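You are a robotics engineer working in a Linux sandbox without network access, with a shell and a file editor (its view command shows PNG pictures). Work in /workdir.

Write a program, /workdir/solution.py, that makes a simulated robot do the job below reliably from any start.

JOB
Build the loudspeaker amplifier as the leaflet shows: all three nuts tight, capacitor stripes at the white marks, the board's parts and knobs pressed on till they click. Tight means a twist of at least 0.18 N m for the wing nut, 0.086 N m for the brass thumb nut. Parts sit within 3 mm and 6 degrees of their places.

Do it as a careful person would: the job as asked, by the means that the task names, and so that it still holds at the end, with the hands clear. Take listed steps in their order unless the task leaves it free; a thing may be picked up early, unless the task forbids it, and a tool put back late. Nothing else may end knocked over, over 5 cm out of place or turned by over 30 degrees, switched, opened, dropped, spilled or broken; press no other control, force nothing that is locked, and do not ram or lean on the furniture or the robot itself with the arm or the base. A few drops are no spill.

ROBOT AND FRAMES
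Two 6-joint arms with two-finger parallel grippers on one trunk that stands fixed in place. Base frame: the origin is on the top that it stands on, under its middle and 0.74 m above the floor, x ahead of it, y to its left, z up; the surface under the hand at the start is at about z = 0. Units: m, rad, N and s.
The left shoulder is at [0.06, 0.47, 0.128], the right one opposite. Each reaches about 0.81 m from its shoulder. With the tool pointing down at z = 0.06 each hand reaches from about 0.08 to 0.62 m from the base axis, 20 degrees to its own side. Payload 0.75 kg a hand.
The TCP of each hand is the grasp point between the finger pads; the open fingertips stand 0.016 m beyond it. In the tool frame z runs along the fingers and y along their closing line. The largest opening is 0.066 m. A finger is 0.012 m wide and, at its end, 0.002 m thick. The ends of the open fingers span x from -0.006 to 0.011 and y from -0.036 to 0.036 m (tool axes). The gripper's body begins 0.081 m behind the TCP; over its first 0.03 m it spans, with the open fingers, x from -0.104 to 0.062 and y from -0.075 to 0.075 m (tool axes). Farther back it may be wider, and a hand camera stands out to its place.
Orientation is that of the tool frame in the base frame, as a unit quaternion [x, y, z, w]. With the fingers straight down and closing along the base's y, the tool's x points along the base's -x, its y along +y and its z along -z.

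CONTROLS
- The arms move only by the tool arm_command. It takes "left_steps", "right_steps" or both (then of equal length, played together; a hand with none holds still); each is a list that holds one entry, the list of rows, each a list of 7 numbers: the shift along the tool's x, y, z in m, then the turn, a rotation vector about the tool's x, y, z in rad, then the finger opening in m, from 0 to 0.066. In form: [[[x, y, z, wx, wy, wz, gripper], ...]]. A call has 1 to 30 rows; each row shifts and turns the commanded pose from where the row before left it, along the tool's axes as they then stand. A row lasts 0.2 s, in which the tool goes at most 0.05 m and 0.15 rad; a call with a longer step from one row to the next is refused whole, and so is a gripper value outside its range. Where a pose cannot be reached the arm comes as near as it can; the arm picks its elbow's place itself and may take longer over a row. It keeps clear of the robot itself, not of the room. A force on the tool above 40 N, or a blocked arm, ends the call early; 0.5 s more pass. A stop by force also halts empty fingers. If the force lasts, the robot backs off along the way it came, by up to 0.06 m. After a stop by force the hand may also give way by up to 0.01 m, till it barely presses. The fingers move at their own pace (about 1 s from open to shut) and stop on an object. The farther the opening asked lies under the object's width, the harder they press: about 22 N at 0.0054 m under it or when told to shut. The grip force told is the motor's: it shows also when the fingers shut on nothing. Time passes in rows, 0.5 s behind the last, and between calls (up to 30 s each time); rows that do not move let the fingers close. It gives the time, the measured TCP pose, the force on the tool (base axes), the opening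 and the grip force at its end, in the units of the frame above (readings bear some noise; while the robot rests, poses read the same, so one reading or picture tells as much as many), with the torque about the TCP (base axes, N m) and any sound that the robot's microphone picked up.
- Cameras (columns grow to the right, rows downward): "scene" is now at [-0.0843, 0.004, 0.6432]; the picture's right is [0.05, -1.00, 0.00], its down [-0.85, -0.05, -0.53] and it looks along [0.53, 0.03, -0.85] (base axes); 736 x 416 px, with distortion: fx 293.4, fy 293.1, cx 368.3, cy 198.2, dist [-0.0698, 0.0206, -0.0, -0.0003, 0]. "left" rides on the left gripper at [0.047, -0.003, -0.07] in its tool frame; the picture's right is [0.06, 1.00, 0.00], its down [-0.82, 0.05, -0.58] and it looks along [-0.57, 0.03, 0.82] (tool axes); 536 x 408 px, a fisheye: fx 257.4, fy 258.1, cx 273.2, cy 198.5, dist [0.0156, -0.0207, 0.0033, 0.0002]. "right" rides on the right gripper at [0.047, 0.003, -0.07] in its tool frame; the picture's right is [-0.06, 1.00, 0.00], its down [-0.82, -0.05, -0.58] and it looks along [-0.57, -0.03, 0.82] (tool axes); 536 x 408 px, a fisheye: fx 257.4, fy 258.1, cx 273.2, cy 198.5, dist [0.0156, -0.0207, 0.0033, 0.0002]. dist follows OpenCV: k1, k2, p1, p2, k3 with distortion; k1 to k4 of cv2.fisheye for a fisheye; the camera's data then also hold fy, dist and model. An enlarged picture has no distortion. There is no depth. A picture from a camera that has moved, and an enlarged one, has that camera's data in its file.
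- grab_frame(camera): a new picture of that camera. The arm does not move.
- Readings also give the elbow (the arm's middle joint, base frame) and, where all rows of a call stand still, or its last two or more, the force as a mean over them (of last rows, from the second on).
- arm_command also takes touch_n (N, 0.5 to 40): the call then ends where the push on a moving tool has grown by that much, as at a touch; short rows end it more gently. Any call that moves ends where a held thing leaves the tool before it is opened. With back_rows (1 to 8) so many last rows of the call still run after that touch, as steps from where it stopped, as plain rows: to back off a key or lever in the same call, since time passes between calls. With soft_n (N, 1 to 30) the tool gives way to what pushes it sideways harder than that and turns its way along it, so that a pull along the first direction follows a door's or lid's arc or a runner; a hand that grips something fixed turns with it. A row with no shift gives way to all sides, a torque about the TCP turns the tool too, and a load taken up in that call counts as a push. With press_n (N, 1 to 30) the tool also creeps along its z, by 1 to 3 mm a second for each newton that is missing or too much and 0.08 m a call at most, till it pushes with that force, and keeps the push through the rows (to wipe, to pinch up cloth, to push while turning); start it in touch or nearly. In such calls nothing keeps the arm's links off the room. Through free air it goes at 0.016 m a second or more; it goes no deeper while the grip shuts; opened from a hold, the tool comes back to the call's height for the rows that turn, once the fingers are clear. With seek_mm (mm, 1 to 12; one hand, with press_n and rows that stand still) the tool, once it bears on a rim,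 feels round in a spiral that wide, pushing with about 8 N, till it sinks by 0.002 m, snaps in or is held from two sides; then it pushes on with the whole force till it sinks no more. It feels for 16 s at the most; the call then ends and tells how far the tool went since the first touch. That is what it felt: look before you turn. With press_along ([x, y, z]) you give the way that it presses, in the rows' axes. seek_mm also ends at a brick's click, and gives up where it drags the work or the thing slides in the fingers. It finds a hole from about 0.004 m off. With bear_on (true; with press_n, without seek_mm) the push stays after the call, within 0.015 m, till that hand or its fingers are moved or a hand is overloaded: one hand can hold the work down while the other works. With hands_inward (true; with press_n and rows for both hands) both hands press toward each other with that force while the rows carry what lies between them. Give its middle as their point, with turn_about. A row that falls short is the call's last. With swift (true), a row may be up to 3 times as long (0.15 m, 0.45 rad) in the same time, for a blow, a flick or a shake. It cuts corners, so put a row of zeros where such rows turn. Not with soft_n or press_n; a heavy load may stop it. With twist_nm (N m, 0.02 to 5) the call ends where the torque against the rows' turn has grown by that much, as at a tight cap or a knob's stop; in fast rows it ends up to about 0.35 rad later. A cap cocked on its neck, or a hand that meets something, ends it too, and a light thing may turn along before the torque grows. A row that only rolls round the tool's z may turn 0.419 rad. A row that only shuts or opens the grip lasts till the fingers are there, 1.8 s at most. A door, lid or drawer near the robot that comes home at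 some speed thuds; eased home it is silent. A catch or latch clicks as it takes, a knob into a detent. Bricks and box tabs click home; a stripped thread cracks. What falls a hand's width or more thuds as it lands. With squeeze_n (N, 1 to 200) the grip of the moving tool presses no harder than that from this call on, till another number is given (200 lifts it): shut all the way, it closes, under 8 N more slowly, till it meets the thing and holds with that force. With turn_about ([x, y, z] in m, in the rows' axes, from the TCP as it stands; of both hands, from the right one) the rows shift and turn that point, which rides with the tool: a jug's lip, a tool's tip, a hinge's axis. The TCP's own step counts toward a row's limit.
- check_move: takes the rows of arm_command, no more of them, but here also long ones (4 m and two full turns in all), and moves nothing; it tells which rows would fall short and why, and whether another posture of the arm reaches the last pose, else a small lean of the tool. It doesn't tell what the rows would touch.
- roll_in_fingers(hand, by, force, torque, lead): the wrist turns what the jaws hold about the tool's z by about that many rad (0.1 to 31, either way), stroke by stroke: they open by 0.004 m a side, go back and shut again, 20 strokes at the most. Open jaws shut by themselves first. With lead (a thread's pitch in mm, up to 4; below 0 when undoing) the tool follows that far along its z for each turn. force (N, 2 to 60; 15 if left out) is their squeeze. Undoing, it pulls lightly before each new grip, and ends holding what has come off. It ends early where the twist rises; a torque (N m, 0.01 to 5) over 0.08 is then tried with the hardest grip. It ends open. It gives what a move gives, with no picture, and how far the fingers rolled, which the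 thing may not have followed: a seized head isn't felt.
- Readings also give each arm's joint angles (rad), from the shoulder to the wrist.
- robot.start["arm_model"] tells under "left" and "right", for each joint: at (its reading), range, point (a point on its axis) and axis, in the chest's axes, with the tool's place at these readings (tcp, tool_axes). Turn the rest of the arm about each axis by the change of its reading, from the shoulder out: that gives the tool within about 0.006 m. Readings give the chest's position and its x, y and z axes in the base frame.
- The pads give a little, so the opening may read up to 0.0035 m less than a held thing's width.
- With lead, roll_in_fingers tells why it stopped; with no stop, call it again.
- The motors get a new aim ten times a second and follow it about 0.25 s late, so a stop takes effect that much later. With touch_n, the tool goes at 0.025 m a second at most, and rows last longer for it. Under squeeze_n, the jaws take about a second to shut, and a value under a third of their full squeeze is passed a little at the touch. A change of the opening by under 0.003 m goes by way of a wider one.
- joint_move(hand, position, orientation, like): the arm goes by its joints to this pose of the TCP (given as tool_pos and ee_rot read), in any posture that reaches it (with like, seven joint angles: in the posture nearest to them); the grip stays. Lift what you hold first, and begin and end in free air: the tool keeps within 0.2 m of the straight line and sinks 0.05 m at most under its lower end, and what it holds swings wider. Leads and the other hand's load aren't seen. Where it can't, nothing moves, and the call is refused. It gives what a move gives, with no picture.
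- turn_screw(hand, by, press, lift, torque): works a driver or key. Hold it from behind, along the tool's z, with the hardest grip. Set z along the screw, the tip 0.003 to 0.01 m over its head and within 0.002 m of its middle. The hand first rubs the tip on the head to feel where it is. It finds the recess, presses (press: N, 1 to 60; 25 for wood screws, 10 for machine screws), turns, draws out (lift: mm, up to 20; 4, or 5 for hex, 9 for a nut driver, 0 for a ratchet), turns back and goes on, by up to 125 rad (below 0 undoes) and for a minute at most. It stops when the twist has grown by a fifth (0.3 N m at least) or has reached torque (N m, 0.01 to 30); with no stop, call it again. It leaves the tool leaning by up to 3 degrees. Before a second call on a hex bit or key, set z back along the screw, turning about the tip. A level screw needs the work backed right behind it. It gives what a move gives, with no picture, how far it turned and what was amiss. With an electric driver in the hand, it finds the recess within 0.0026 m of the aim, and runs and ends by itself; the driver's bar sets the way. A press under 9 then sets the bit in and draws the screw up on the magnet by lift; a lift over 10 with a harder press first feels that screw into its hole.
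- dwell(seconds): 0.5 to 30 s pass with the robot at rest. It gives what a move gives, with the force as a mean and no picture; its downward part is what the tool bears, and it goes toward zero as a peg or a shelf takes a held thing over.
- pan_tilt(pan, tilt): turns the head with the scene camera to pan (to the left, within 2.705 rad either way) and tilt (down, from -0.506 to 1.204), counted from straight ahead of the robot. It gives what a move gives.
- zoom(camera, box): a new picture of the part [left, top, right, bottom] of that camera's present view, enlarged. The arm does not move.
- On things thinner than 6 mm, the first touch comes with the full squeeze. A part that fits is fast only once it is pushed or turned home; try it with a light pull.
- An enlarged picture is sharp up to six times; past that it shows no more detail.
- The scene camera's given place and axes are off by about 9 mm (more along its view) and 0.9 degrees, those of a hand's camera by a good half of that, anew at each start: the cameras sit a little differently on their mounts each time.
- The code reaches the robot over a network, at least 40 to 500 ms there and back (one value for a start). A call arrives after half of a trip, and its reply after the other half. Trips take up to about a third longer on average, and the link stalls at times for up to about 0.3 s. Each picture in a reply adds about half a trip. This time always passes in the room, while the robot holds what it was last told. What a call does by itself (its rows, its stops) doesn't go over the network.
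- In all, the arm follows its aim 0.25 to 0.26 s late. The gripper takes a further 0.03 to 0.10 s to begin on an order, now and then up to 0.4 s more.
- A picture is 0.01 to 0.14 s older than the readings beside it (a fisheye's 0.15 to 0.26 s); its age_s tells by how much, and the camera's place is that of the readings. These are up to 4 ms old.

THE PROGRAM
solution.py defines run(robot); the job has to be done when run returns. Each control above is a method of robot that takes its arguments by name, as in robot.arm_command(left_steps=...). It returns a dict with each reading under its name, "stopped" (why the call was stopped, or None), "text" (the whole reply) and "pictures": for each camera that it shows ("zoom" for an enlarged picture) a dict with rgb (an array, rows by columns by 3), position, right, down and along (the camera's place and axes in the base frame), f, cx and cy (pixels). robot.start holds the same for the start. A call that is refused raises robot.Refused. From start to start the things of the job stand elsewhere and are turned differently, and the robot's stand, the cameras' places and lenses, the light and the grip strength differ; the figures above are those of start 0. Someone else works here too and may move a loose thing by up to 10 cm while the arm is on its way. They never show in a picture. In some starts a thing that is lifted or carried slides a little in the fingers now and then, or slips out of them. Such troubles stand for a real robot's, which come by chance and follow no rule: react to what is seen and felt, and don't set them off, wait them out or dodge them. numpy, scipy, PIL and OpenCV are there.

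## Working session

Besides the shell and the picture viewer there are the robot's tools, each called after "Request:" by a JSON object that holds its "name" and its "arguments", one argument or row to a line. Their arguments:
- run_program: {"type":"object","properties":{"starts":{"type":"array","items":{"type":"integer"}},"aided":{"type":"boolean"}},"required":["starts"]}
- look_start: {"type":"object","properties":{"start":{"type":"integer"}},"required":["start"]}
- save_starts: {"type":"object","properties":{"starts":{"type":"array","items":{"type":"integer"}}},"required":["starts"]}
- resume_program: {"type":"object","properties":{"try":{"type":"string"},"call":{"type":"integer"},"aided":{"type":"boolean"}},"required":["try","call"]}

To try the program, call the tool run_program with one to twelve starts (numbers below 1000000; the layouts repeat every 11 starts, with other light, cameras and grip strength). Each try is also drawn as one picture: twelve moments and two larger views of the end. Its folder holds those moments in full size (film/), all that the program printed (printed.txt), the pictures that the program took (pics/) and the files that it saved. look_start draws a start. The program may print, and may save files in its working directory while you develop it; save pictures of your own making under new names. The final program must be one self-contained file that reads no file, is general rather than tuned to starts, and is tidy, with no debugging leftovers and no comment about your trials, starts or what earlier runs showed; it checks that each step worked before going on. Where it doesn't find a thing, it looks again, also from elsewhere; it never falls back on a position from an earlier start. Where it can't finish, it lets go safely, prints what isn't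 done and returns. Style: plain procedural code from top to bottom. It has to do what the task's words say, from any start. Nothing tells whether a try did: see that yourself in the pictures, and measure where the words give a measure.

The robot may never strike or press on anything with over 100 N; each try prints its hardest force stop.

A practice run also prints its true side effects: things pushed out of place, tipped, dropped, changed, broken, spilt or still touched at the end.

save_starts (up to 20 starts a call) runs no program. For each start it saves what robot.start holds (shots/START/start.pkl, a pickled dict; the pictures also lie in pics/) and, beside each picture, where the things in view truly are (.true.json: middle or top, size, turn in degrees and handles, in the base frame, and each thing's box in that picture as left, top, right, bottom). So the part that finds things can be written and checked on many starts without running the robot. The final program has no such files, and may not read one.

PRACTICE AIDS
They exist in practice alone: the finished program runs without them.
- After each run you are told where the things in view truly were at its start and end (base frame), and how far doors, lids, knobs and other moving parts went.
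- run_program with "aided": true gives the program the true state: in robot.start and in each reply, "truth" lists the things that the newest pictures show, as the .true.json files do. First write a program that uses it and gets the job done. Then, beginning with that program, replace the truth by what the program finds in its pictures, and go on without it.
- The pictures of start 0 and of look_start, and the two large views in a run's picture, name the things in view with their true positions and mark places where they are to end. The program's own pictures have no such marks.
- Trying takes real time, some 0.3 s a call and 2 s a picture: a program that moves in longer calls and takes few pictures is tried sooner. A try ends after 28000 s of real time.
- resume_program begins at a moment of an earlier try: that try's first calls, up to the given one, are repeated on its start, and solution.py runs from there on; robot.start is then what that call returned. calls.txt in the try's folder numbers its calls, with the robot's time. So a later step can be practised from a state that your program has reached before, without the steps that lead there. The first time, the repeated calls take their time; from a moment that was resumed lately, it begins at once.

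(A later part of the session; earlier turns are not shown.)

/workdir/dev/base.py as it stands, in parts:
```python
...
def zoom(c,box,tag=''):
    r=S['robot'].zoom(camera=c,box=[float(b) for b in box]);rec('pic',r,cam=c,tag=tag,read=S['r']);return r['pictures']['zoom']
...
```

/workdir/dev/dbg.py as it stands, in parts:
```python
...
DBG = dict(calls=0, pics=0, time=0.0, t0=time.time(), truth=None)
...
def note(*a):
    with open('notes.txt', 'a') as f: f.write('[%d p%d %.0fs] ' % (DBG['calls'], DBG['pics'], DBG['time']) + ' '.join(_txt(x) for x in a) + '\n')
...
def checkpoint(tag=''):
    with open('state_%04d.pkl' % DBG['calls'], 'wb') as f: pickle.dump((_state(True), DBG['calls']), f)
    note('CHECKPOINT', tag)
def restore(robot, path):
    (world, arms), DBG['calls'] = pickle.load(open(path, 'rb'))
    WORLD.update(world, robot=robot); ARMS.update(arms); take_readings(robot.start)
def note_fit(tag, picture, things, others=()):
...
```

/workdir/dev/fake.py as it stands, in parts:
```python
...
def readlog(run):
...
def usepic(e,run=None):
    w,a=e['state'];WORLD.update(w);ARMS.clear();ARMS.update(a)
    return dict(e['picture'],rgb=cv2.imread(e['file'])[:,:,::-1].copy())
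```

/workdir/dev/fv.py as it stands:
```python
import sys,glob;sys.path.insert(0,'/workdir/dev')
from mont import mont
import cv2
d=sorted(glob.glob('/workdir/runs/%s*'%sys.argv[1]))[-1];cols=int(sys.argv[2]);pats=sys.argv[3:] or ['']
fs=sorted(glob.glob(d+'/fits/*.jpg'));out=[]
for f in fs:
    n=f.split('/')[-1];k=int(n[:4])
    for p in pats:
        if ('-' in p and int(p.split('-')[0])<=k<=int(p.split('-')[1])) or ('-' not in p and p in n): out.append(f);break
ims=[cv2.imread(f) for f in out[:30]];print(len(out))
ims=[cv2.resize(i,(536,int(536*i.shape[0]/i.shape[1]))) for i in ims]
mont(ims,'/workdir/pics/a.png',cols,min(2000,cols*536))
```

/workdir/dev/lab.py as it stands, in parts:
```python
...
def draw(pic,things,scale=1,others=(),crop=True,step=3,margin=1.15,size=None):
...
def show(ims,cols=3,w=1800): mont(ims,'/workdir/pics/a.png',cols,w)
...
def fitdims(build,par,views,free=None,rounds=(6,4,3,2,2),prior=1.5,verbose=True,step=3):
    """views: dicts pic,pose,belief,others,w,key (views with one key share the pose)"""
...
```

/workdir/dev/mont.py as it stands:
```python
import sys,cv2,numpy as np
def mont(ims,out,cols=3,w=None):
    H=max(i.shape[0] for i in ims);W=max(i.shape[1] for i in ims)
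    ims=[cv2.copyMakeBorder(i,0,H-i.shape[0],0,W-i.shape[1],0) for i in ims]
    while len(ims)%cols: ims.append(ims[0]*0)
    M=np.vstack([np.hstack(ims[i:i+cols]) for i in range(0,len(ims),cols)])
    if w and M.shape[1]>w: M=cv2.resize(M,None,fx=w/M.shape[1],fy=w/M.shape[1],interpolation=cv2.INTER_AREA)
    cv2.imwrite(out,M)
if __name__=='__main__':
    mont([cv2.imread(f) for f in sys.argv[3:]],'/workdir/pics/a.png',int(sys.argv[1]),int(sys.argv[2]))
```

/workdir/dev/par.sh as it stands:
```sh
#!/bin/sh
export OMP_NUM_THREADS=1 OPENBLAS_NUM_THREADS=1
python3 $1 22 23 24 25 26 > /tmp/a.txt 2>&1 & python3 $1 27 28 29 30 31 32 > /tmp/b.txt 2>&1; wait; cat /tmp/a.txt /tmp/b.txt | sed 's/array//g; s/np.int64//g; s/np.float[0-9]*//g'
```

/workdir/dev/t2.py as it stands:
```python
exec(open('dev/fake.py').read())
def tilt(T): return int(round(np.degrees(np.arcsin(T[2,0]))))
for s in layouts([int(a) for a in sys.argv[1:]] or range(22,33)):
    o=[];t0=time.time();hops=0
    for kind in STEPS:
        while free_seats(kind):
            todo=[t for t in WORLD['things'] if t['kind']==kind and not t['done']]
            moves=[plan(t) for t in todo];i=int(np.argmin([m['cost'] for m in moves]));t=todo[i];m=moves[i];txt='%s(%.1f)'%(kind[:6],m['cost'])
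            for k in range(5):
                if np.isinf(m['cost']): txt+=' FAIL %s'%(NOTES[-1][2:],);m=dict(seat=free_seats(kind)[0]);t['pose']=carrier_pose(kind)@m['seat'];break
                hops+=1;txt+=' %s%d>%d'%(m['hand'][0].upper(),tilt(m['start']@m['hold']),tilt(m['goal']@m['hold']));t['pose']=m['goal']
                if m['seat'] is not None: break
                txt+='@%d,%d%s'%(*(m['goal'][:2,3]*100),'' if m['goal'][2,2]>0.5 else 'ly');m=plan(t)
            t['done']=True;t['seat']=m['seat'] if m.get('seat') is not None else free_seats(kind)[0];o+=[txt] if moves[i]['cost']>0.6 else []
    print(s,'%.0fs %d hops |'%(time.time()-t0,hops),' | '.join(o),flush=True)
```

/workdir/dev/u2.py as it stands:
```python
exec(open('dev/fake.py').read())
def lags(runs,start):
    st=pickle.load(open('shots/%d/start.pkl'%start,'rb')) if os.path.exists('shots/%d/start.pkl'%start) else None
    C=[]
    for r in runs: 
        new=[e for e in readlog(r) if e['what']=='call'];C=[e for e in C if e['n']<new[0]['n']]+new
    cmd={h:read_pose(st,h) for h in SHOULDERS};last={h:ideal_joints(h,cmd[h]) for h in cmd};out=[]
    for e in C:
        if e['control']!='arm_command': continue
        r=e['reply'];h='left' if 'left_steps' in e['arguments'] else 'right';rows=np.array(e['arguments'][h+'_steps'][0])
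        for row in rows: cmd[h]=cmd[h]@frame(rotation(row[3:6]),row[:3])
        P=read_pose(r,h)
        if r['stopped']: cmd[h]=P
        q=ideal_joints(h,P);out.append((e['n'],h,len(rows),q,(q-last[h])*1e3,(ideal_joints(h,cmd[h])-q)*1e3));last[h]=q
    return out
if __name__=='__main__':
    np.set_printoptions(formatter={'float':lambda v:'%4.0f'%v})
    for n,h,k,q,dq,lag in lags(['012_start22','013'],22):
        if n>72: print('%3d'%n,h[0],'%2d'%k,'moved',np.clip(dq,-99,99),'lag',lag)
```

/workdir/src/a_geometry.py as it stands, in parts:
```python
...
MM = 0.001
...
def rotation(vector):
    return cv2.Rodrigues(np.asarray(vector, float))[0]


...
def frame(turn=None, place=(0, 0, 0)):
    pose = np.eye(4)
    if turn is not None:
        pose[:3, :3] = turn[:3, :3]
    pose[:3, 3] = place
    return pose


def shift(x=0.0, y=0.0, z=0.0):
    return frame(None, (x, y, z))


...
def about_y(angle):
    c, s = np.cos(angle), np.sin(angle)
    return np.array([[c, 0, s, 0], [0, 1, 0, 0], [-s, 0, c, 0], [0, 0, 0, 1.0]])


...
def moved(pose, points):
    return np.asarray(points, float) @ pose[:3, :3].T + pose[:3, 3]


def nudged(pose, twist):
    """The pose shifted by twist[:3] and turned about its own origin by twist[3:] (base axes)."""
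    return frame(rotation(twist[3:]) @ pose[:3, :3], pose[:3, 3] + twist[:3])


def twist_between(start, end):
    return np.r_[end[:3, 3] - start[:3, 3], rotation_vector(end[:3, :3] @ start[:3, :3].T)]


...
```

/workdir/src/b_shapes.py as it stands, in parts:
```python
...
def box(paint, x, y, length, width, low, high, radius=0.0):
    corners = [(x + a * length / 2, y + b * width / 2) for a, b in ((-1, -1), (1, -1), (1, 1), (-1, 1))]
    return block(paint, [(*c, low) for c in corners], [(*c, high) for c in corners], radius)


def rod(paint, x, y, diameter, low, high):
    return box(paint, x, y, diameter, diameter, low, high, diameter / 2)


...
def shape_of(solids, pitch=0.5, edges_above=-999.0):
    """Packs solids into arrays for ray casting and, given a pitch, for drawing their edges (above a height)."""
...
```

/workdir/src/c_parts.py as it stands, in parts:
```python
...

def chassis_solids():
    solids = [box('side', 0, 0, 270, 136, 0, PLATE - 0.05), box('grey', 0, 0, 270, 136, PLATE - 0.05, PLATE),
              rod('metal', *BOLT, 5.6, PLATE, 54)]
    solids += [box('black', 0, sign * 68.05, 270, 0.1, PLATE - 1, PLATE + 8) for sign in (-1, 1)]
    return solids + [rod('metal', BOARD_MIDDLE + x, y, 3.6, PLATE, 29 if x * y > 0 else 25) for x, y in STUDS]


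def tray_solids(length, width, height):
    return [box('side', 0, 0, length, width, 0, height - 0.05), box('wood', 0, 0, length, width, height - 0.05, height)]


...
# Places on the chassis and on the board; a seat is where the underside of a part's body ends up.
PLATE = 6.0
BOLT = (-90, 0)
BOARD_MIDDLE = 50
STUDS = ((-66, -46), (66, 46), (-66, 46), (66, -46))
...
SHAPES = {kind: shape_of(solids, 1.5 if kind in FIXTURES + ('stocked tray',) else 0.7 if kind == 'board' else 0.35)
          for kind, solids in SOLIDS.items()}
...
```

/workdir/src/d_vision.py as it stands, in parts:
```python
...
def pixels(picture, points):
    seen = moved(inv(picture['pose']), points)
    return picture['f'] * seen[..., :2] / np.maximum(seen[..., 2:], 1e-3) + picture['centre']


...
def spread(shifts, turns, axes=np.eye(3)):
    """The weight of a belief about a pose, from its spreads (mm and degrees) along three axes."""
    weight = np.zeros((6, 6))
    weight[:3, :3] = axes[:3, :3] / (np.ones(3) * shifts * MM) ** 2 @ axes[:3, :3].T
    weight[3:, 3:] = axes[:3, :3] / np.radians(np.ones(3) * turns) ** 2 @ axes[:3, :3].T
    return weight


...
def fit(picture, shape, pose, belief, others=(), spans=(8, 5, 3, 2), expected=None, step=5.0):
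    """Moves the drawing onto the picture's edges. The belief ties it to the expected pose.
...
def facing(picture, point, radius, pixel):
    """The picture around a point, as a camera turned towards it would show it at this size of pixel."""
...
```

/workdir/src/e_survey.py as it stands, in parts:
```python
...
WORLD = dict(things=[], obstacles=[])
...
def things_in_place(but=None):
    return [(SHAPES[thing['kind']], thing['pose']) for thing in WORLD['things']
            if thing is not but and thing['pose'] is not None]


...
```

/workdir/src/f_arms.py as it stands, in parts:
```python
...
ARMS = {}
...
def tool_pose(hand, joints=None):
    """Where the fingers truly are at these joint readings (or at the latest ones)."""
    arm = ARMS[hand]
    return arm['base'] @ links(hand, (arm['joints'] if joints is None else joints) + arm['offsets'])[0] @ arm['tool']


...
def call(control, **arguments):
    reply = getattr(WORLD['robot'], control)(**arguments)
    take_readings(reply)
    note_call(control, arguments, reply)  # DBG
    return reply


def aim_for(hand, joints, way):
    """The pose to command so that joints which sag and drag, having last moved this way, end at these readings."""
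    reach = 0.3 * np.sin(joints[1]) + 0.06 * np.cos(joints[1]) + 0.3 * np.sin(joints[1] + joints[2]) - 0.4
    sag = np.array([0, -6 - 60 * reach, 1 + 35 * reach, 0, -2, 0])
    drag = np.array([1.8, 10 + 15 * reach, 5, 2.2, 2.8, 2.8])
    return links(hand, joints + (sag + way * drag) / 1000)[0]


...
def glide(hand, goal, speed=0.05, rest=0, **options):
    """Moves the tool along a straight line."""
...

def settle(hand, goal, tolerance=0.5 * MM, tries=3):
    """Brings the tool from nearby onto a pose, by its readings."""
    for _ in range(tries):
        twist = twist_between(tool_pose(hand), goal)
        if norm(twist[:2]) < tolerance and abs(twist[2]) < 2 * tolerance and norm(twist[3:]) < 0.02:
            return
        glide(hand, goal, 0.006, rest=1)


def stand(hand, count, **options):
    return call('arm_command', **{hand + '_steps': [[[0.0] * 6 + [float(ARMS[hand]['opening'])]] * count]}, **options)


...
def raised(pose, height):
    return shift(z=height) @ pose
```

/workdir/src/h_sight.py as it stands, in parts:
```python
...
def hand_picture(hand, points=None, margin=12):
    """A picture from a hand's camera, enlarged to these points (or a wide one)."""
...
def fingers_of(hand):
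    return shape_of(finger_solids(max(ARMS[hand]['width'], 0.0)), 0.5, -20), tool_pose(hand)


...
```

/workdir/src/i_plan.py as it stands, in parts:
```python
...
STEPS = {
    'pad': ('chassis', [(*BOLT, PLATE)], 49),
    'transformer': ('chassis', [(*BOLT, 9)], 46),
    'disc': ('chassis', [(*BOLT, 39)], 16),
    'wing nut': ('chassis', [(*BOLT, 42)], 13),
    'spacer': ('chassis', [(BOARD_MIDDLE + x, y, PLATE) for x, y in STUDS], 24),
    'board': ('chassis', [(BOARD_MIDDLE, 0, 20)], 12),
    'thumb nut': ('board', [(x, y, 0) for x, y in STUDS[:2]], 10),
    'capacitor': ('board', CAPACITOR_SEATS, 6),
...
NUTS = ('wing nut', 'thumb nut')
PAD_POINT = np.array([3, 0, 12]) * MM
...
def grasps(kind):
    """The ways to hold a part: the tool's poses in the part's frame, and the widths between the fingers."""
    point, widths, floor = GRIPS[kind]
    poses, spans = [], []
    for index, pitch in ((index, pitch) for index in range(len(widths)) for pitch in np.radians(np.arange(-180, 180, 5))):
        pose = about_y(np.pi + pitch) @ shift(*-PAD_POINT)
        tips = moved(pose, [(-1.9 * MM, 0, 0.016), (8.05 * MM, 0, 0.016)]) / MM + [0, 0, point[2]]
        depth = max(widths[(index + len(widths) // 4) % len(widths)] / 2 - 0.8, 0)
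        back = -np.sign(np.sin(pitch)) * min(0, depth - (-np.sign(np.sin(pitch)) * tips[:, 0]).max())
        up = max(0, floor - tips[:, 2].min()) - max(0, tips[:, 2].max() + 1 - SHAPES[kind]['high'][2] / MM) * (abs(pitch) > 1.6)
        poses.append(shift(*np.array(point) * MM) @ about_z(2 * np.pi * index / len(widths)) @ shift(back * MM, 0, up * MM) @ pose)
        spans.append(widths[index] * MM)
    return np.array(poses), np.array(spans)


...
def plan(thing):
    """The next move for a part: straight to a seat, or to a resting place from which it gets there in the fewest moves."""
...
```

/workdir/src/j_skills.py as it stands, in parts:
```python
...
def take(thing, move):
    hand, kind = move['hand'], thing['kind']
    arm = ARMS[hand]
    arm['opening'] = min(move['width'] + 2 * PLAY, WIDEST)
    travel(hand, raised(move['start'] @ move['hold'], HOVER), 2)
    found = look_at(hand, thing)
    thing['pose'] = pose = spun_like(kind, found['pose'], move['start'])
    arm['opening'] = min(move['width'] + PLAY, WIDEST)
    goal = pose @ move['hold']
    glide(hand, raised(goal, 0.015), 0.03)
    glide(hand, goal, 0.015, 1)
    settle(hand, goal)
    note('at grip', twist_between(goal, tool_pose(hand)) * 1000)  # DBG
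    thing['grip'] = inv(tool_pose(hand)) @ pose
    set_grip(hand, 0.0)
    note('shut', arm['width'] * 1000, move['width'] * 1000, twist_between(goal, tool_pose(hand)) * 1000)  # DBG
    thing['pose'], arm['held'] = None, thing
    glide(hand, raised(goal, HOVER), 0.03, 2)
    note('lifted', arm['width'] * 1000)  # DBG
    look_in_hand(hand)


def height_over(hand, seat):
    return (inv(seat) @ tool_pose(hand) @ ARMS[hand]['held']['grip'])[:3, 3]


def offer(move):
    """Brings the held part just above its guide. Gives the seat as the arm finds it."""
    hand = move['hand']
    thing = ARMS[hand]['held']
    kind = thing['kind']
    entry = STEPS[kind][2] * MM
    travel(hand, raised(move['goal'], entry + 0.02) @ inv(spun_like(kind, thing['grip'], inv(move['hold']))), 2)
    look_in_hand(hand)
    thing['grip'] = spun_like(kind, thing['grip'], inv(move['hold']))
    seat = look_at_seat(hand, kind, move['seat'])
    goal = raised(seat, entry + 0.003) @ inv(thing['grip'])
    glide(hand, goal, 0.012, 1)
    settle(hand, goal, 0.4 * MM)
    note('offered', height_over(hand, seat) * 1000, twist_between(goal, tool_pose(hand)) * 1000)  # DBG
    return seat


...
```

```bash
cd /workdir && python3 dev/u2.py 2>&1 | tail -75
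```

```text
 73 r 22 moved [ -99  -99   99   99   99  -99] lag [   4   -4    2   -8    7   -3]
 74 l 11 moved [  16   99   99    1  -99   99] lag [   5   12   -0   21    2   -8]
 76 l  3 moved [   5   39   13    0  -42    4] lag [   4   12   -2   14    2   -8]
 77 l  7 moved [   3   45    7   -7  -46    7] lag [   1    1    9   18   -3  -14]
 78 l  3 moved [  -2  -11   12    6   -7   -8] lag [  -4  -15    6   21    0  -17]
 79 l  2 moved [  -2   -1    1   -3   -0    2] lag [  -4  -13   -7   17    8  -10]
 80 l  2 moved [  -1    1   -1   -0    4    1] lag [   2    5  -10   17    6  -10]
 81 l  3 moved [   0    1   -1    3    1    1] lag [   1    4   -8   15    6  -11]
 82 l  8 moved [   1  -58  -40   -4   96   -2] lag [  -0  -16  -12   16   11  -16]
 84 l 19 moved [ -99   99  -99   22   99  -99] lag [   5   14  -19   -2    8    2]
 87 l  8 moved [  14   14   26  -18  -64   15] lag [   3    5    5   -5   -2    4]
 88 l  4 moved [  -5   -2   13    4   -5   -6] lag [  -1  -23    5   -3   -1   -2]
 89 l  4 moved [  -3   -7    6   -4    4   -5] lag [   0  -21   -1   -5    2    3]
 90 l  3 moved [   1   -0  -12    3   -3   11] lag [   4    5   -5   -2   -2    3]
 91 l  6 moved [  -0    7   17   -1  -21   -8] lag [   5    7   10   -7   -3   -2]
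 92 l 17 moved [   1   47   72    1  -99   -2] lag [   4    6    9   -8   -3    2]
 94 l  3 moved [  10    1   -1   -3    3    8] lag [  -6    6   10   -5   -6   -6]
 95 l  8 moved [  -5  -29  -33   -0   72   -5] lag [  -1  -23  -10   -5    4   -1]
 97 l 13 moved [  99  -13  -11  -15   25  -99] lag [  -4    4    2    4    1   -6]
 99 l  3 moved [ -10   18   13   24  -47  -11] lag [  -4   -3   25    8  -17   -7]
100 l  8 moved [  -1    3   61    3  -68   -8] lag [   4    6    7   -1    1   -1]
101 l  3 moved [   6   10  -16   -9   20    9] lag [   2    5   -4    4    4    2]
102 l  3 moved [   0    2   -7    7    2   -0] lag [  -3  -22    2    6   -6   -6]
103 l  3 moved [  -2   -3    6    2   -7   -3] lag [  -1  -23   11   -3   -4   -6]
104 l  3 moved [  -0    0    2   -1   -1    0] lag [  -1  -23    9   -2   -3   -6]
105 l  8 moved [  -0  -18  -48   -9   91    3] lag [   3  -39   -0    3   -7   -2]
107 l 12 moved [ -99  -36  -99   33   99   99] lag [   5   -5   -2   -1   -3    2]
110 l  9 moved [  15    0   69  -25  -74    9] lag [   4   -5    1   -4   -2    3]
111 l  4 moved [  -1    1   -1    1    5    1] lag [  -4   -6  -13    2    2    2]
112 l  4 moved [  -6   -1   -4    8   -5   -9] lag [  -2  -30  -13   -4    0    4]
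113 l  2 moved [  -0    1   -3   -4    4    8] lag [   4  -31  -10  -11    6    9]
114 l  5 moved [   1   -0   18   -7  -22   11] lag [   4   -3    2   -6   -1   -2]
115 l 18 moved [   2   44   67    4  -99  -17] lag [   3   -2    9   -1  -12   -3]
117 l  3 moved [   0   -0    2    6   -5   -8] lag [   3   -2    7   -6   -6    5]
118 l  8 moved [   0  -29  -46   -1   75   12] lag [   3  -27   -6   -6    3   -1]
120 l 17 moved [  99  -99   99    4  -99  -99] lag [   2  -17    2   11    3   -9]
122 l  3 moved [  20   50  -30  -24   19   39] lag [   3    8  -11    9    9   -4]
123 l  7 moved [   1   35    9    2  -46   -1] lag [   4    6    7   15    1  -11]
124 l  4 moved [   3   -0    5    0   -0    1] lag [   1  -14    9   16   -2  -13]
125 l  2 moved [  -1   -0    3    0   -3   -5] lag [  -4  -15    8   17   -1  -10]
126 l  2 moved [  -2   -1    2    2    4    3] lag [  -3  -15   -6   15    2   -4]
127 l  3 moved [  -4   -0   -2    2   -1    1] lag [   1  -15   -4   13    4   -5]
128 l  8 moved [   6  -51  -35  -11   92    5] lag [   1  -17  -11   14    3  -10]
130 l 15 moved [ -99   99  -99   32   99   99] lag [   3    8   -2   -2   -5    0]
133 l  9 moved [   8   49  -23  -28   11   11] lag [   5    4   -3   -6    0    0]
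134 l  3 moved [   2    0   -5   -1    9   -7] lag [  -1  -22    0   -6   -4   -1]
135 l  3 moved [  -1   -1    4   -0  -13   -1] lag [  -3  -23   10   -6   -2   10]
136 l  3 moved [  -2   -1    0   -3   11   12] lag [  -2  -24   10   -3    1    3]
137 l  5 moved [  -1    4    8    6  -20   -1] lag [  -1    1   18   -2  -10   -7]
138 l  6 moved [  -1    6   29    2  -34  -10] lag [   6    3   14  -11   -6   -2]
140 l  3 moved [   1    1    3   -3   -3   -1] lag [   5    2   11   -8   -3   -1]
141 l  8 moved [   3  -22  -52   -3   81   -2] lag [   2  -22   -9   -4    6    0]
143 l 20 moved [  99  -99   99   -5   99  -79] lag [  -4   -1   -6   14   14  -11]
144 r 12 moved [  99   99   99  -21  -99   99] lag [   0   -0   18   -4  -12    6]
146 r  3 moved [  15    8   41  -19  -67   48] lag [   6    5   13   -6   -7    8]
147 r  7 moved [   8   35   23   -6  -57    3] lag [   3    6    8   -1   -2   -2]
148 r  2 moved [  -3    6   -5    5    7   -7] lag [  -1    2   -1    3    1    1]
149 r  3 moved [  -3   -8   -1    4   -3    5] lag [   1  -12    0   -2   -3    4]
150 r  3 moved [   6    5    2   -7   -1   -1] lag [   1    4    9   -3    4   -3]
151 r  3 moved [   0    1   -1   -0    2   -6] lag [   1    3   10   -3    2    3]
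152 r  8 moved [  -5  -61  -44    5   99    6] lag [  -1  -18    0    1    1    5]
154 r 16 moved [  99   99  -99   28   99  -99] lag [  -0    7  -12    5    5   -2]
157 r  9 moved [ -16  -10   81   34  -99  -26] lag [  -3  -34   22    6  -14   -5]
158 r  3 moved [  -0   -8    9    3   -6   -6] lag [   2  -36   25    2  -15   -3]
159 r  2 moved [   0   -6    9   -7   -5    1] lag [   3  -33   19    1  -11    4]
160 r  3 moved [   1    0   -0    1   -2    1] lag [   3   -7    4    8    1    3]
```

```bash
cd /workdir && head -3 runs/013_start22/calls.txt; tail -2 runs/013_start22/calls.txt; ls runs/013_start22; cat dev/m5.py | head -30; python3 - <<'EOF'
import cv2,glob
fs=sorted(glob.glob('/workdir/runs/012_start22/pics/*zoom.png'))
import sys;sys.path.insert(0,'/workdir/dev')
from mont import mont
mont([cv2.imread(f) for f in fs[-8:]],'/workdir/pics/a.png',4,2000)
EOF
```

```text
1 4.2 s arm_command
2 7.2 s arm_command
3 8.5 s pan_tilt
160 304.8 s arm_command
161 305.1 s zoom
calls.txt
film
film.png
fits
log.pkl
move.pkl
notes.txt
pics
printed.txt
solution.py
state_0072.pkl
state_0090.pkl
state_0096.pkl
state_0113.pkl
state_0119.pkl
state_0136.pkl
state_0142.pkl
state_0160.pkl
exec(open('dev/m3.py').read())
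SC={}
for s,m,tr in scenes():
    T=tpose([t for t in tr if 'chassis' in t['name']][0]);sh=chassis(pc)
    T2=search(m,sh,[T],0.035,detail=60)[0]
    r=fit(facing(m,T2[:3,3],0.18,0.0012),sh,T2,spread(10,1),spans=(12,8,6,4));r=fit(m,sh,r['pose'],spread(10,1),spans=(6,4,3,2),expected=T)
    print(s,'%.2f'%r['score'],twist_between(T,r['pose'])*([1000]*3+[57.3]*3))
    SC[s]=T@inv(r['pose'])@m['pose']
    if s in(31,26):
        m['pose']=SC[s]
        t=[t for t in tr if ('card' if s==31 else 'pad') in t['name']][0]
        F=tpose(t,0.014 if s==31 else 0.008)@about_z(np.pi/2)
        xs,ys=((np.arange(100,-200,-1/3),np.arange(100,-180,-1/3)) if s==31 else (np.arange(60,-300,-.4),np.arange(90,-200,-.4)))
        X,Y=np.meshgrid(xs,ys,indexing='ij')
        im=cv2.remap(m['rgb'],pixels(m,moved(F,np.stack([X,Y,0*X],-1)*MM)).astype('f'),None,1)[:,:,::-1].copy()
        for i,x in enumerate(xs):
            if abs(x/20-round(x/20))<1e-3: cv2.line(im,(0,i),(12,i),(0,255,255));cv2.putText(im,'%d'%round(x),(14,i+4),0,0.4,(0,255,255))
        for i,x in enumerate(ys):
            if abs(x/20-round(x/20))<1e-3: cv2.line(im,(i,0),(i,12),(0,255,255));cv2.putText(im,'%d'%round(x),(i-10,24),0,0.4,(0,255,255))
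        SC['im%d'%s]=im
show([SC.pop('im31'),SC.pop('im26')],2)
pickle.dump(SC,open('dev/scenecal.pkl','wb'))
```

View /workdir/pics/a.png

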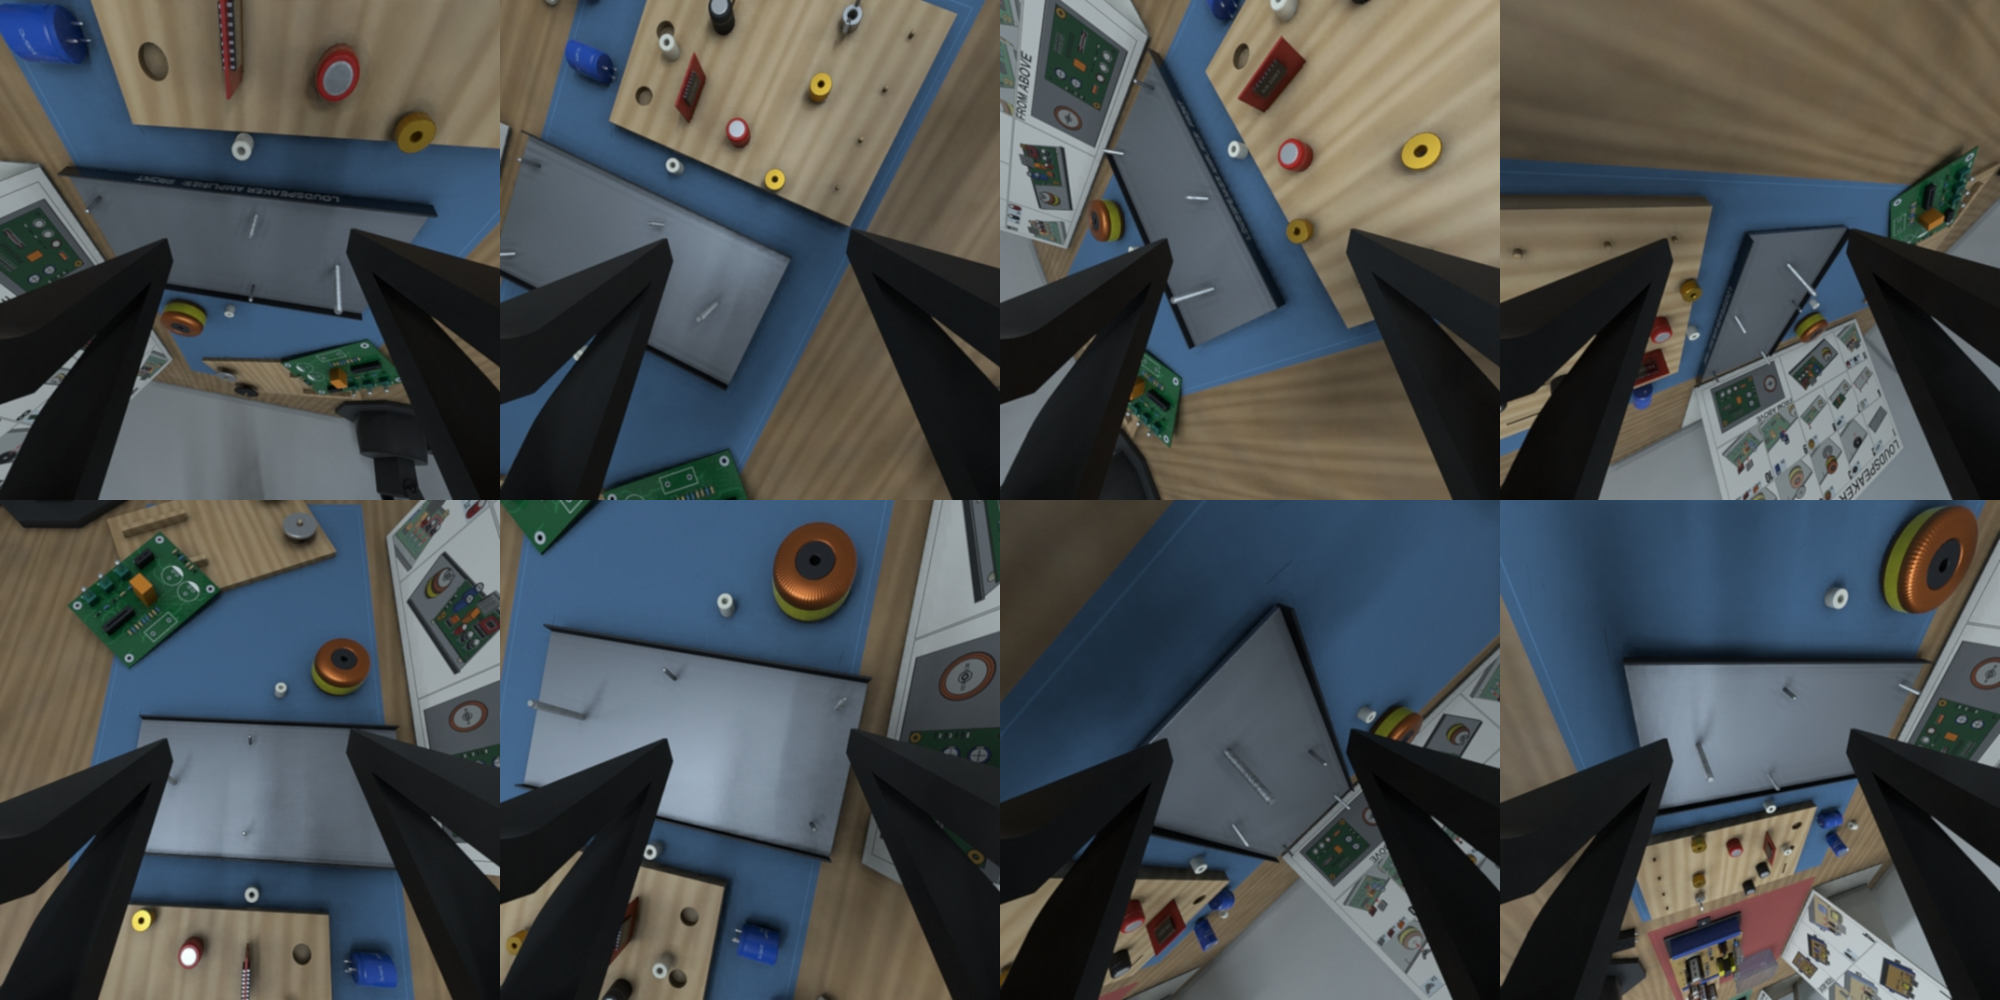

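```bash
cd /workdir && cat > dev/u3.py <<'EOF'
exec(open('dev/fake.py').read())
ims=[]
for run in ('012_start22','012_start25','012_start31'):
  for e in readlog(run):
    if e['what']!='picture': continue
    p=usepic(e);ch=WORLD['chassis'];eye=moved(inv(ch),p['pose'][:3,3])
    for sx in (-1,1):
      for sy in (-1,1):
        c=moved(ch,[sx*0.13,sy*0.06,0.008]);u=pixels(p,c);d=norm(c-p['pose'][:3,3])
        if eye[0]*sx>0.16 and (u>50).all() and u[0]<486 and u[1]<260 and d<0.26:
            ims.append(facing(p,c,0.03,0.00015)['rgb'][:,:,::-1])
print(len(ims));show(ims[:10],5,2000)
EOF
python3 dev/u3.py
```

```text
10
```

View /workdir/pics/a.png

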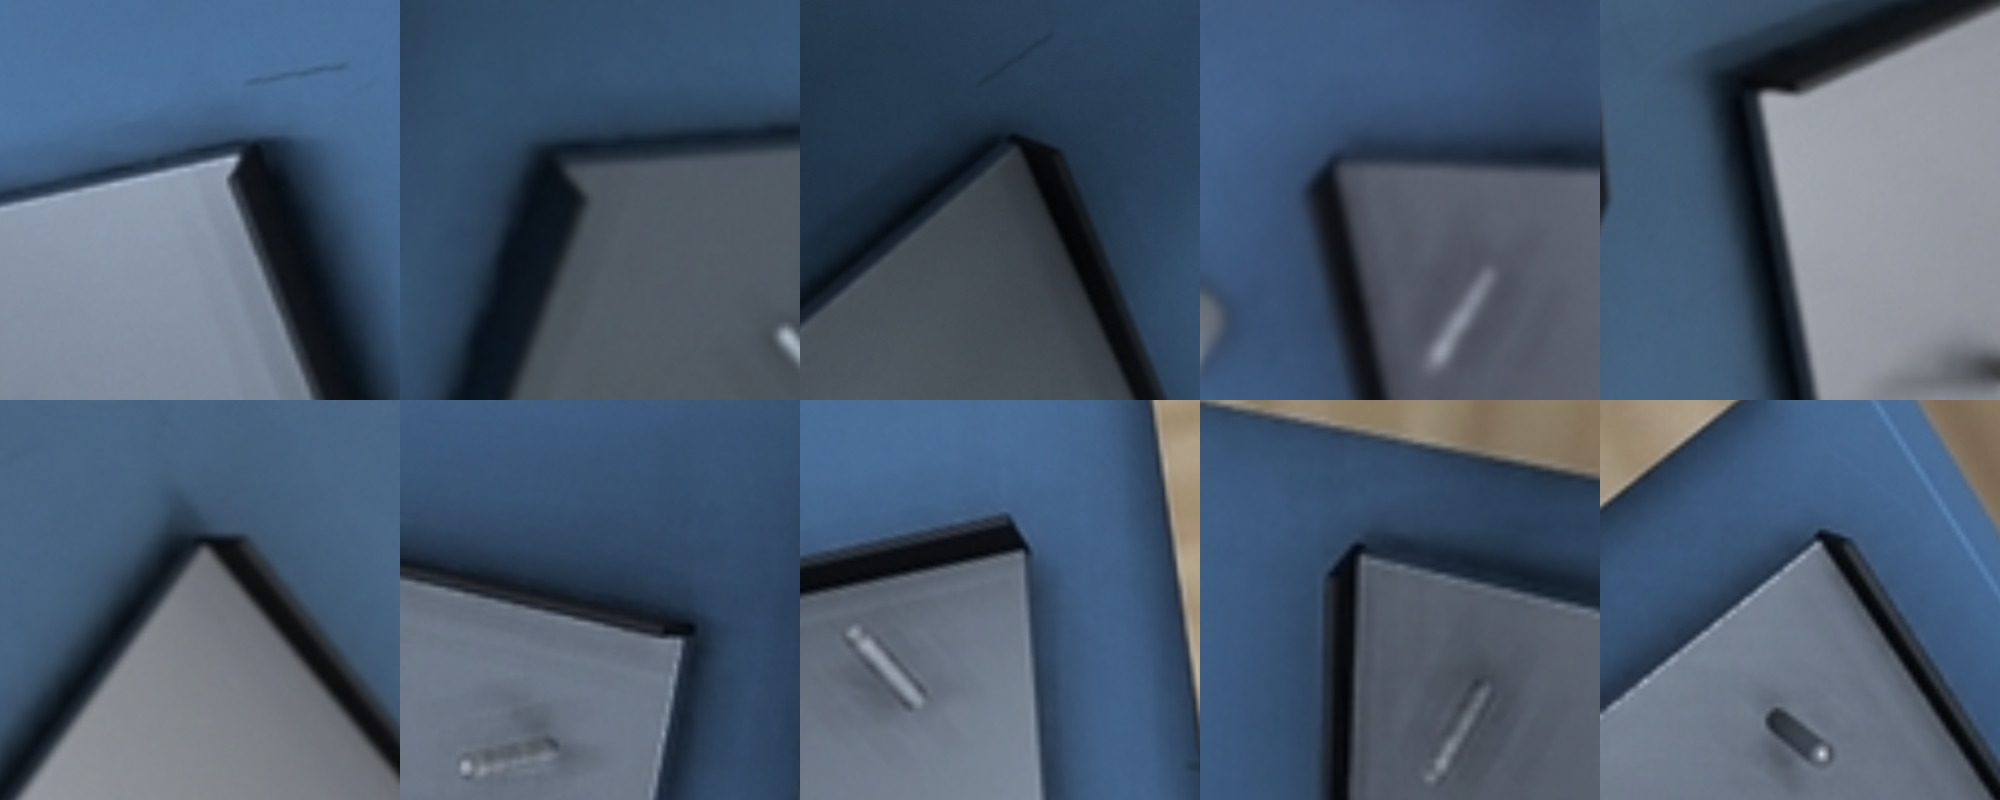

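```bash
cd /workdir && cat > dev/u4.py <<'EOF'
exec(open('dev/fake.py').read())
def build(p):
    s=[box('side',0,0,270,2*p['yi'],8-p['th'],7.95),box('grey',0,0,270,2*p['yi'],7.95,8),rod('metal',p['bx'],0,p['bd'],8,p['bh'])]
    s+=[box('black',0,sg*(p['yi']+p['yo'])/2,270,p['yo']-p['yi'],p['wb'],p['wt']) for sg in(-1,1)]
    s+=[rod('metal',p['mx']+x/66*p['sx'],y/46*p['sy'],p['sd'],8,p['h1'] if x*y>0 else p['h2']) for x,y in STUDS]
    return shape_of(s,1.0)
par=dict(yi=68,yo=70,th=2,wb=6,wt=16,bx=-90,bd=5.6,bh=55,mx=50,sx=66,sy=46,sd=3.6,h1=31,h2=27)
V=[];sh=build(par)
for run in ('012_start22','012_start25','012_start31'):
  L=readlog(run);(w,a),_=pickle.load(open(sorted(glob.glob('runs/%s/state*'%run))[-1],'rb'))
  for e in L:
    if e['what']!='picture' or e['picture']['f']>600: continue
    p=usepic(e);h=e['tag'];q=ARMS[h]['joints'];ARMS[h].update({k:a[h][k] for k in('base','offsets','tool','mount','gain')})
    p['pose']=tool_pose(h)@ARMS[h]['mount'];p['gain']=ARMS[h]['gain'];oth=things_in_place()+[fingers_of(h)]
    r=fit(p,sh,WORLD['chassis'],spread(3,1),oth,(8,5,3,2))
    if r['score']>0.35 and r['count']>200: V.append(dict(pic=p,pose=r['pose'],belief=spread(3,1),others=oth))
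print(len(V));fitdims(build,par,V,rounds=(3,3,2,2))
print(np.array([v['pose'][2,3] for v in V])*1000)
show([draw(v['pic'],[(build(par),v['pose'])],others=v['others'],crop=False,step=5) for v in V[::6][:8]],4,2000)
EOF
python3 dev/u4.py
```

```text
54
yi=67.83(0.02) yo=70.24(0.03) th=2.00(1.50) wb=1.66(0.10) wt=15.35(0.04) bx=-90.30(0.05) bd=5.16(0.06) bh=54.19(0.20) mx=50.14(0.03) sx=66.09(0.03) sy=46.05(0.03) sd=3.64(0.03) h1=29.92(0.20) h2=26.83(0.16) | score 0.83
[-0.944 -1.315 -1.216 -1.113 -1.505 -1.415 -1.457 -1.479 -1.425 -0.686 -1.882 -1.451 -0.97  -0.575 -2.066 -1.425 -1.002 -1.356 -0.792 -1.801 -0.927 -0.928 -0.65  -1.009
 -1.413 -1.122 -1.126 -1.136 -1.038 -1.021 -1.096 -1.113 -0.631 -1.054 -0.488 -1.232 -1.658 -0.771 -1.459 -0.885 -1.679 -1.541 -2.173 -1.604 -0.744 -0.92  -1.769 -1.26
 -1.27  -1.258 -1.229 -0.714 -1.821 -1.515]
```

```bash
cd /workdir
python3 - <<'EOF'
p='/workdir/src/c_parts.py';s=open(p).read()
a=s.index("def chassis_solids");b=s.index("def tray_solids")
s=s[:a]+'''def chassis_solids():
    solids = [box('side', 0, 0, 270, 135.8, PLATE - 2, PLATE - 0.05), box('grey', 0, 0, 270, 135.8, PLATE - 0.05, PLATE),
              rod('metal', *BOLT, 5.4, PLATE, 54.5)]
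    solids += [box('black', 0, sign * 69, 270, 2.2, 2, 15.5) for sign in (-1, 1)]
    return solids + [rod('metal', BOARD_MIDDLE + x, y, 3.6, PLATE, 30.2 if x * y > 0 else 27) for x, y in STUDS]


'''+s[b:]
s=s.replace("PLATE = 6.0","PLATE = 8.0")
open(p,'w').write(s)
p='/workdir/src/i_plan.py';s=open(p).read()
for a,b in (("PLATE)], 49","PLATE)], 47"),("9)], 46","11)], 44"),("39)], 16","41)], 14"),("42)], 13","44)], 11"),("STUDS], 24","STUDS], 23"),("0, 20)], 12","0, 22)], 11"),("[:2]], 10","[:2]], 9")):
    assert a in s,a
    s=s.replace(a,b)
s=s.replace("pose = about_y(np.pi + pitch) @ shift(*-PAD_POINT)","pose = about_y(np.pi + pitch) @ shift(*-PAD_POINT * [kind not in NUTS, 1, 1])")
open(p,'w').write(s)
p='/workdir/src/f_arms.py';s=open(p).read()
s=s.replace("drag = np.array([1.8, 10 + 15 * reach, 5, 2.2, 2.8, 2.8])","drag = np.array([2.5, 11 + 20 * reach, 7, 2.8, 3.2, 3.2])")
a=s.index("def settle(");b=s.index("def stand(")
s=s[:a]+'''def lower_onto(hand, goal, point, heights, tolerance=0.6 * MM):
    """Comes down on a pose from these heights, so that a point of the tool (in its frame) ends on its place.

    The large joints stick when they turn back, so they only go down, and the wrist makes up for the miss sideways.
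    """
    glide(hand, raised(goal, heights[0]), 0.025)
    place = moved(goal, point)
    for index, height in enumerate([*heights[1:], 0, 0, 0, 0]):
        pose = tool_pose(hand)
        miss = place - moved(pose, point)
        spin = twist_between(pose, goal)[5]
        if index >= len(heights) and norm(miss[:2]) < tolerance and miss[2] > -0.8 * MM and abs(spin) < 0.012:
            break
        pose = raised(pose, min(miss[2] + height, 0))
        if index:
            wrist = moved(pose, (0, 0, -0.2))
            a, b, c = moved(pose, point) - wrist
            turn = rotation([-(miss[1] - a * spin) / c, (miss[0] + b * spin) / c, spin])
            pose = shift(*wrist) @ frame(turn) @ shift(*-wrist) @ pose
        else:
            pose = nudged(pose, twist_between(pose, goal) * [1, 1, 0, 1, 1, 1])
        glide(hand, pose, 0.008, 1)
        note('lower', (moved(tool_pose(hand), point) - place) * 1000, twist_between(goal, tool_pose(hand))[3:] * 57.3)  # DBG


'''+s[b:]
open(p,'w').write(s)
p='/workdir/src/j_skills.py';s=open(p).read()
s=s.replace("""    glide(hand, raised(goal, 0.015), 0.03)
    glide(hand, goal, 0.015, 1)
    settle(hand, goal)
""","""    lower_onto(hand, goal, PAD_POINT, (0.022, 0.012, 0.005), 1.0 * MM)
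""")
s=s.replace("""    goal = raised(seat, entry + 0.003) @ inv(thing['grip'])
    glide(hand, goal, 0.012, 1)
    settle(hand, goal, 0.4 * MM)
""","""    goal = raised(seat, entry + 0.0015) @ inv(thing['grip'])
    lower_onto(hand, goal, moved(thing['grip'], (0, 0, SHAPES[kind]['low'][2])), (0.015, 0.007, 0.003))
""")
open(p,'w').write(s)
EOF
cat > dev/r3.py <<'EOF'

def snap(hand, tag, points=None):
    p = hand_picture(hand, points); note_fit(tag, p, [])
    t = [t for t in DBG['truth'] or [] if TN in t['name']]
    note('truth', [(x['centre'], x['foot_top_z'], x['yaw'], x['tilt']) for x in t])
TN = 'wing'
def say(r, hand):
    t = [l for l in r['text'].split('\n') if not l.startswith(('left', 'right', 'chest', 'head', 'time'))]
    note('  z %.1f q6 %.2f w %.1f' % (tool_pose(hand)[2, 3] * 1000, ARMS[hand]['joints'][5], ARMS[hand]['width'] * 1000), 'F', r[hand + '_ft_force'], 'T', r[hand + '_wrist_torque'], r['stopped'], t)
def run(robot):
    restore(robot, '/workdir/runs/013_start22/state_0142.pkl')
    kind = 'wing nut'
    thing = [t for t in WORLD['things'] if t['kind'] == kind][0]
    move = plan(thing); hand = move['hand']; entry = STEPS[kind][2] * MM
    take(thing, move)
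    seat = offer(move)
    pickle.dump((move, seat), open('move.pkl', 'wb'))
    checkpoint('offered')
    near_nut = lambda: moved(seat, [(x, y, z) for x in (-.025, .025) for y in (-.025, .025) for z in (0, .03)])
    snap(hand, 'over', near_nut())
    glide(hand, raised(tool_pose(hand), -0.005), 0.008, 2); note('down', height_over(hand, seat) * 1000)
    snap(hand, 'on', near_nut())
    say(stand(hand, 6, press_n=4), hand); note('pressed', height_over(hand, seat) * 1000)
    snap(hand, 'pressed', near_nut())
    for k in range(3):
        say(call('roll_in_fingers', hand=hand, by=3.14, lead=1.0), hand)
        snap(hand, 'rolled', near_nut())
EOF
./mk.sh src/*.py dev/dbg.py dev/r3.py
```

```text
(no output)
```

Request:
{"name": "resume_program", "arguments": {
  "try": "runs/013_start22",
  "call": 142,
  "aided": true
}}

```text
start 22: the program ran to its end; ended at 371 s after 29 calls; force stops 0; side effects: am wing is still touched; picture: runs/015_start22/film.png
truly, at the start (base frame, m): amplifier chassis middle [0.375, -0.003, 0.028], turned -1.0 degrees; rubber pad middle [0.374, 0.428, 0.022], turned -67.0 degrees; ring transformer middle [0.454, 0.132, 0.015], turned 179.0 degrees; clamp disc middle [0.412, 0.34, 0.022], turned -67.0 degrees; green amplifier board middle [0.224, 0.225, 0.024], turned -133.0 degrees; white spacer middle [0.391, 0.108, 0.006], turned -73.0 degrees; white spacer middle [0.367, -0.101, 0.006], turned 85.0 degrees; white spacer middle [0.398, -0.182, 0.02], turned -150.0 degrees; white spacer middle [0.53, -0.193, 0.006], turned 69.0 degrees; wing nut middle [0.275, -0.247, 0.023], turned -90.0 degrees; brass thumb nut middle [0.278, -0.121, 0.021], turned -94.0 degrees; blue filter capacitor middle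 [0.465, -0.152, 0.011], turned 89.0 degrees; brass thumb nut middle [0.275, -0.195, 0.021], turned -90.0 degrees; blue filter capacitor middle [0.493, -0.21, 0.018], turned -150.0 degrees; black heat sink middle [0.163, -0.329, 0.007], turned -100.0 degrees; red tone card middle [0.365, -0.156, 0.025], turned -90.0 degrees
truly, at the end (base frame, m): amplifier chassis middle [0.375, -0.003, 0.028], turned -1.0 degrees; rubber pad middle [0.285, -0.001, 0.01], turned -113.0 degrees; ring transformer middle [0.285, -0.002, 0.026], turned 155.0 degrees; clamp disc middle [0.285, -0.002, 0.043], turned -132.0 degrees; green amplifier board middle [0.224, 0.225, 0.024], turned -133.0 degrees; white spacer middle [0.391, 0.108, 0.006], turned -73.0 degrees; white spacer middle [0.367, -0.101, 0.006], turned 85.0 degrees; white spacer middle [0.398, -0.182, 0.02], turned -150.0 degrees; white spacer middle [0.53, -0.193, 0.006], turned 69.0 degrees; wing nut middle [0.285, -0.002, 0.059], turned -134.0 degrees; brass thumb nut middle [0.278, -0.121, 0.021], turned -94.0 degrees; blue filter capacitor middle [0.465, -0.152, 0.011], turned 89.0 degrees; brass thumb nut middle [0.275, -0.195, 0.021], turned -90.0 degrees; blue filter capacitor middle [0.493, -0.21, 0.018], turned -150.0 degrees; black heat sink middle [0.163, -0.329, 0.007], turned -100.0 degrees; red tone card middle [0.365, -0.156, 0.025], turned -90.0 degrees
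```

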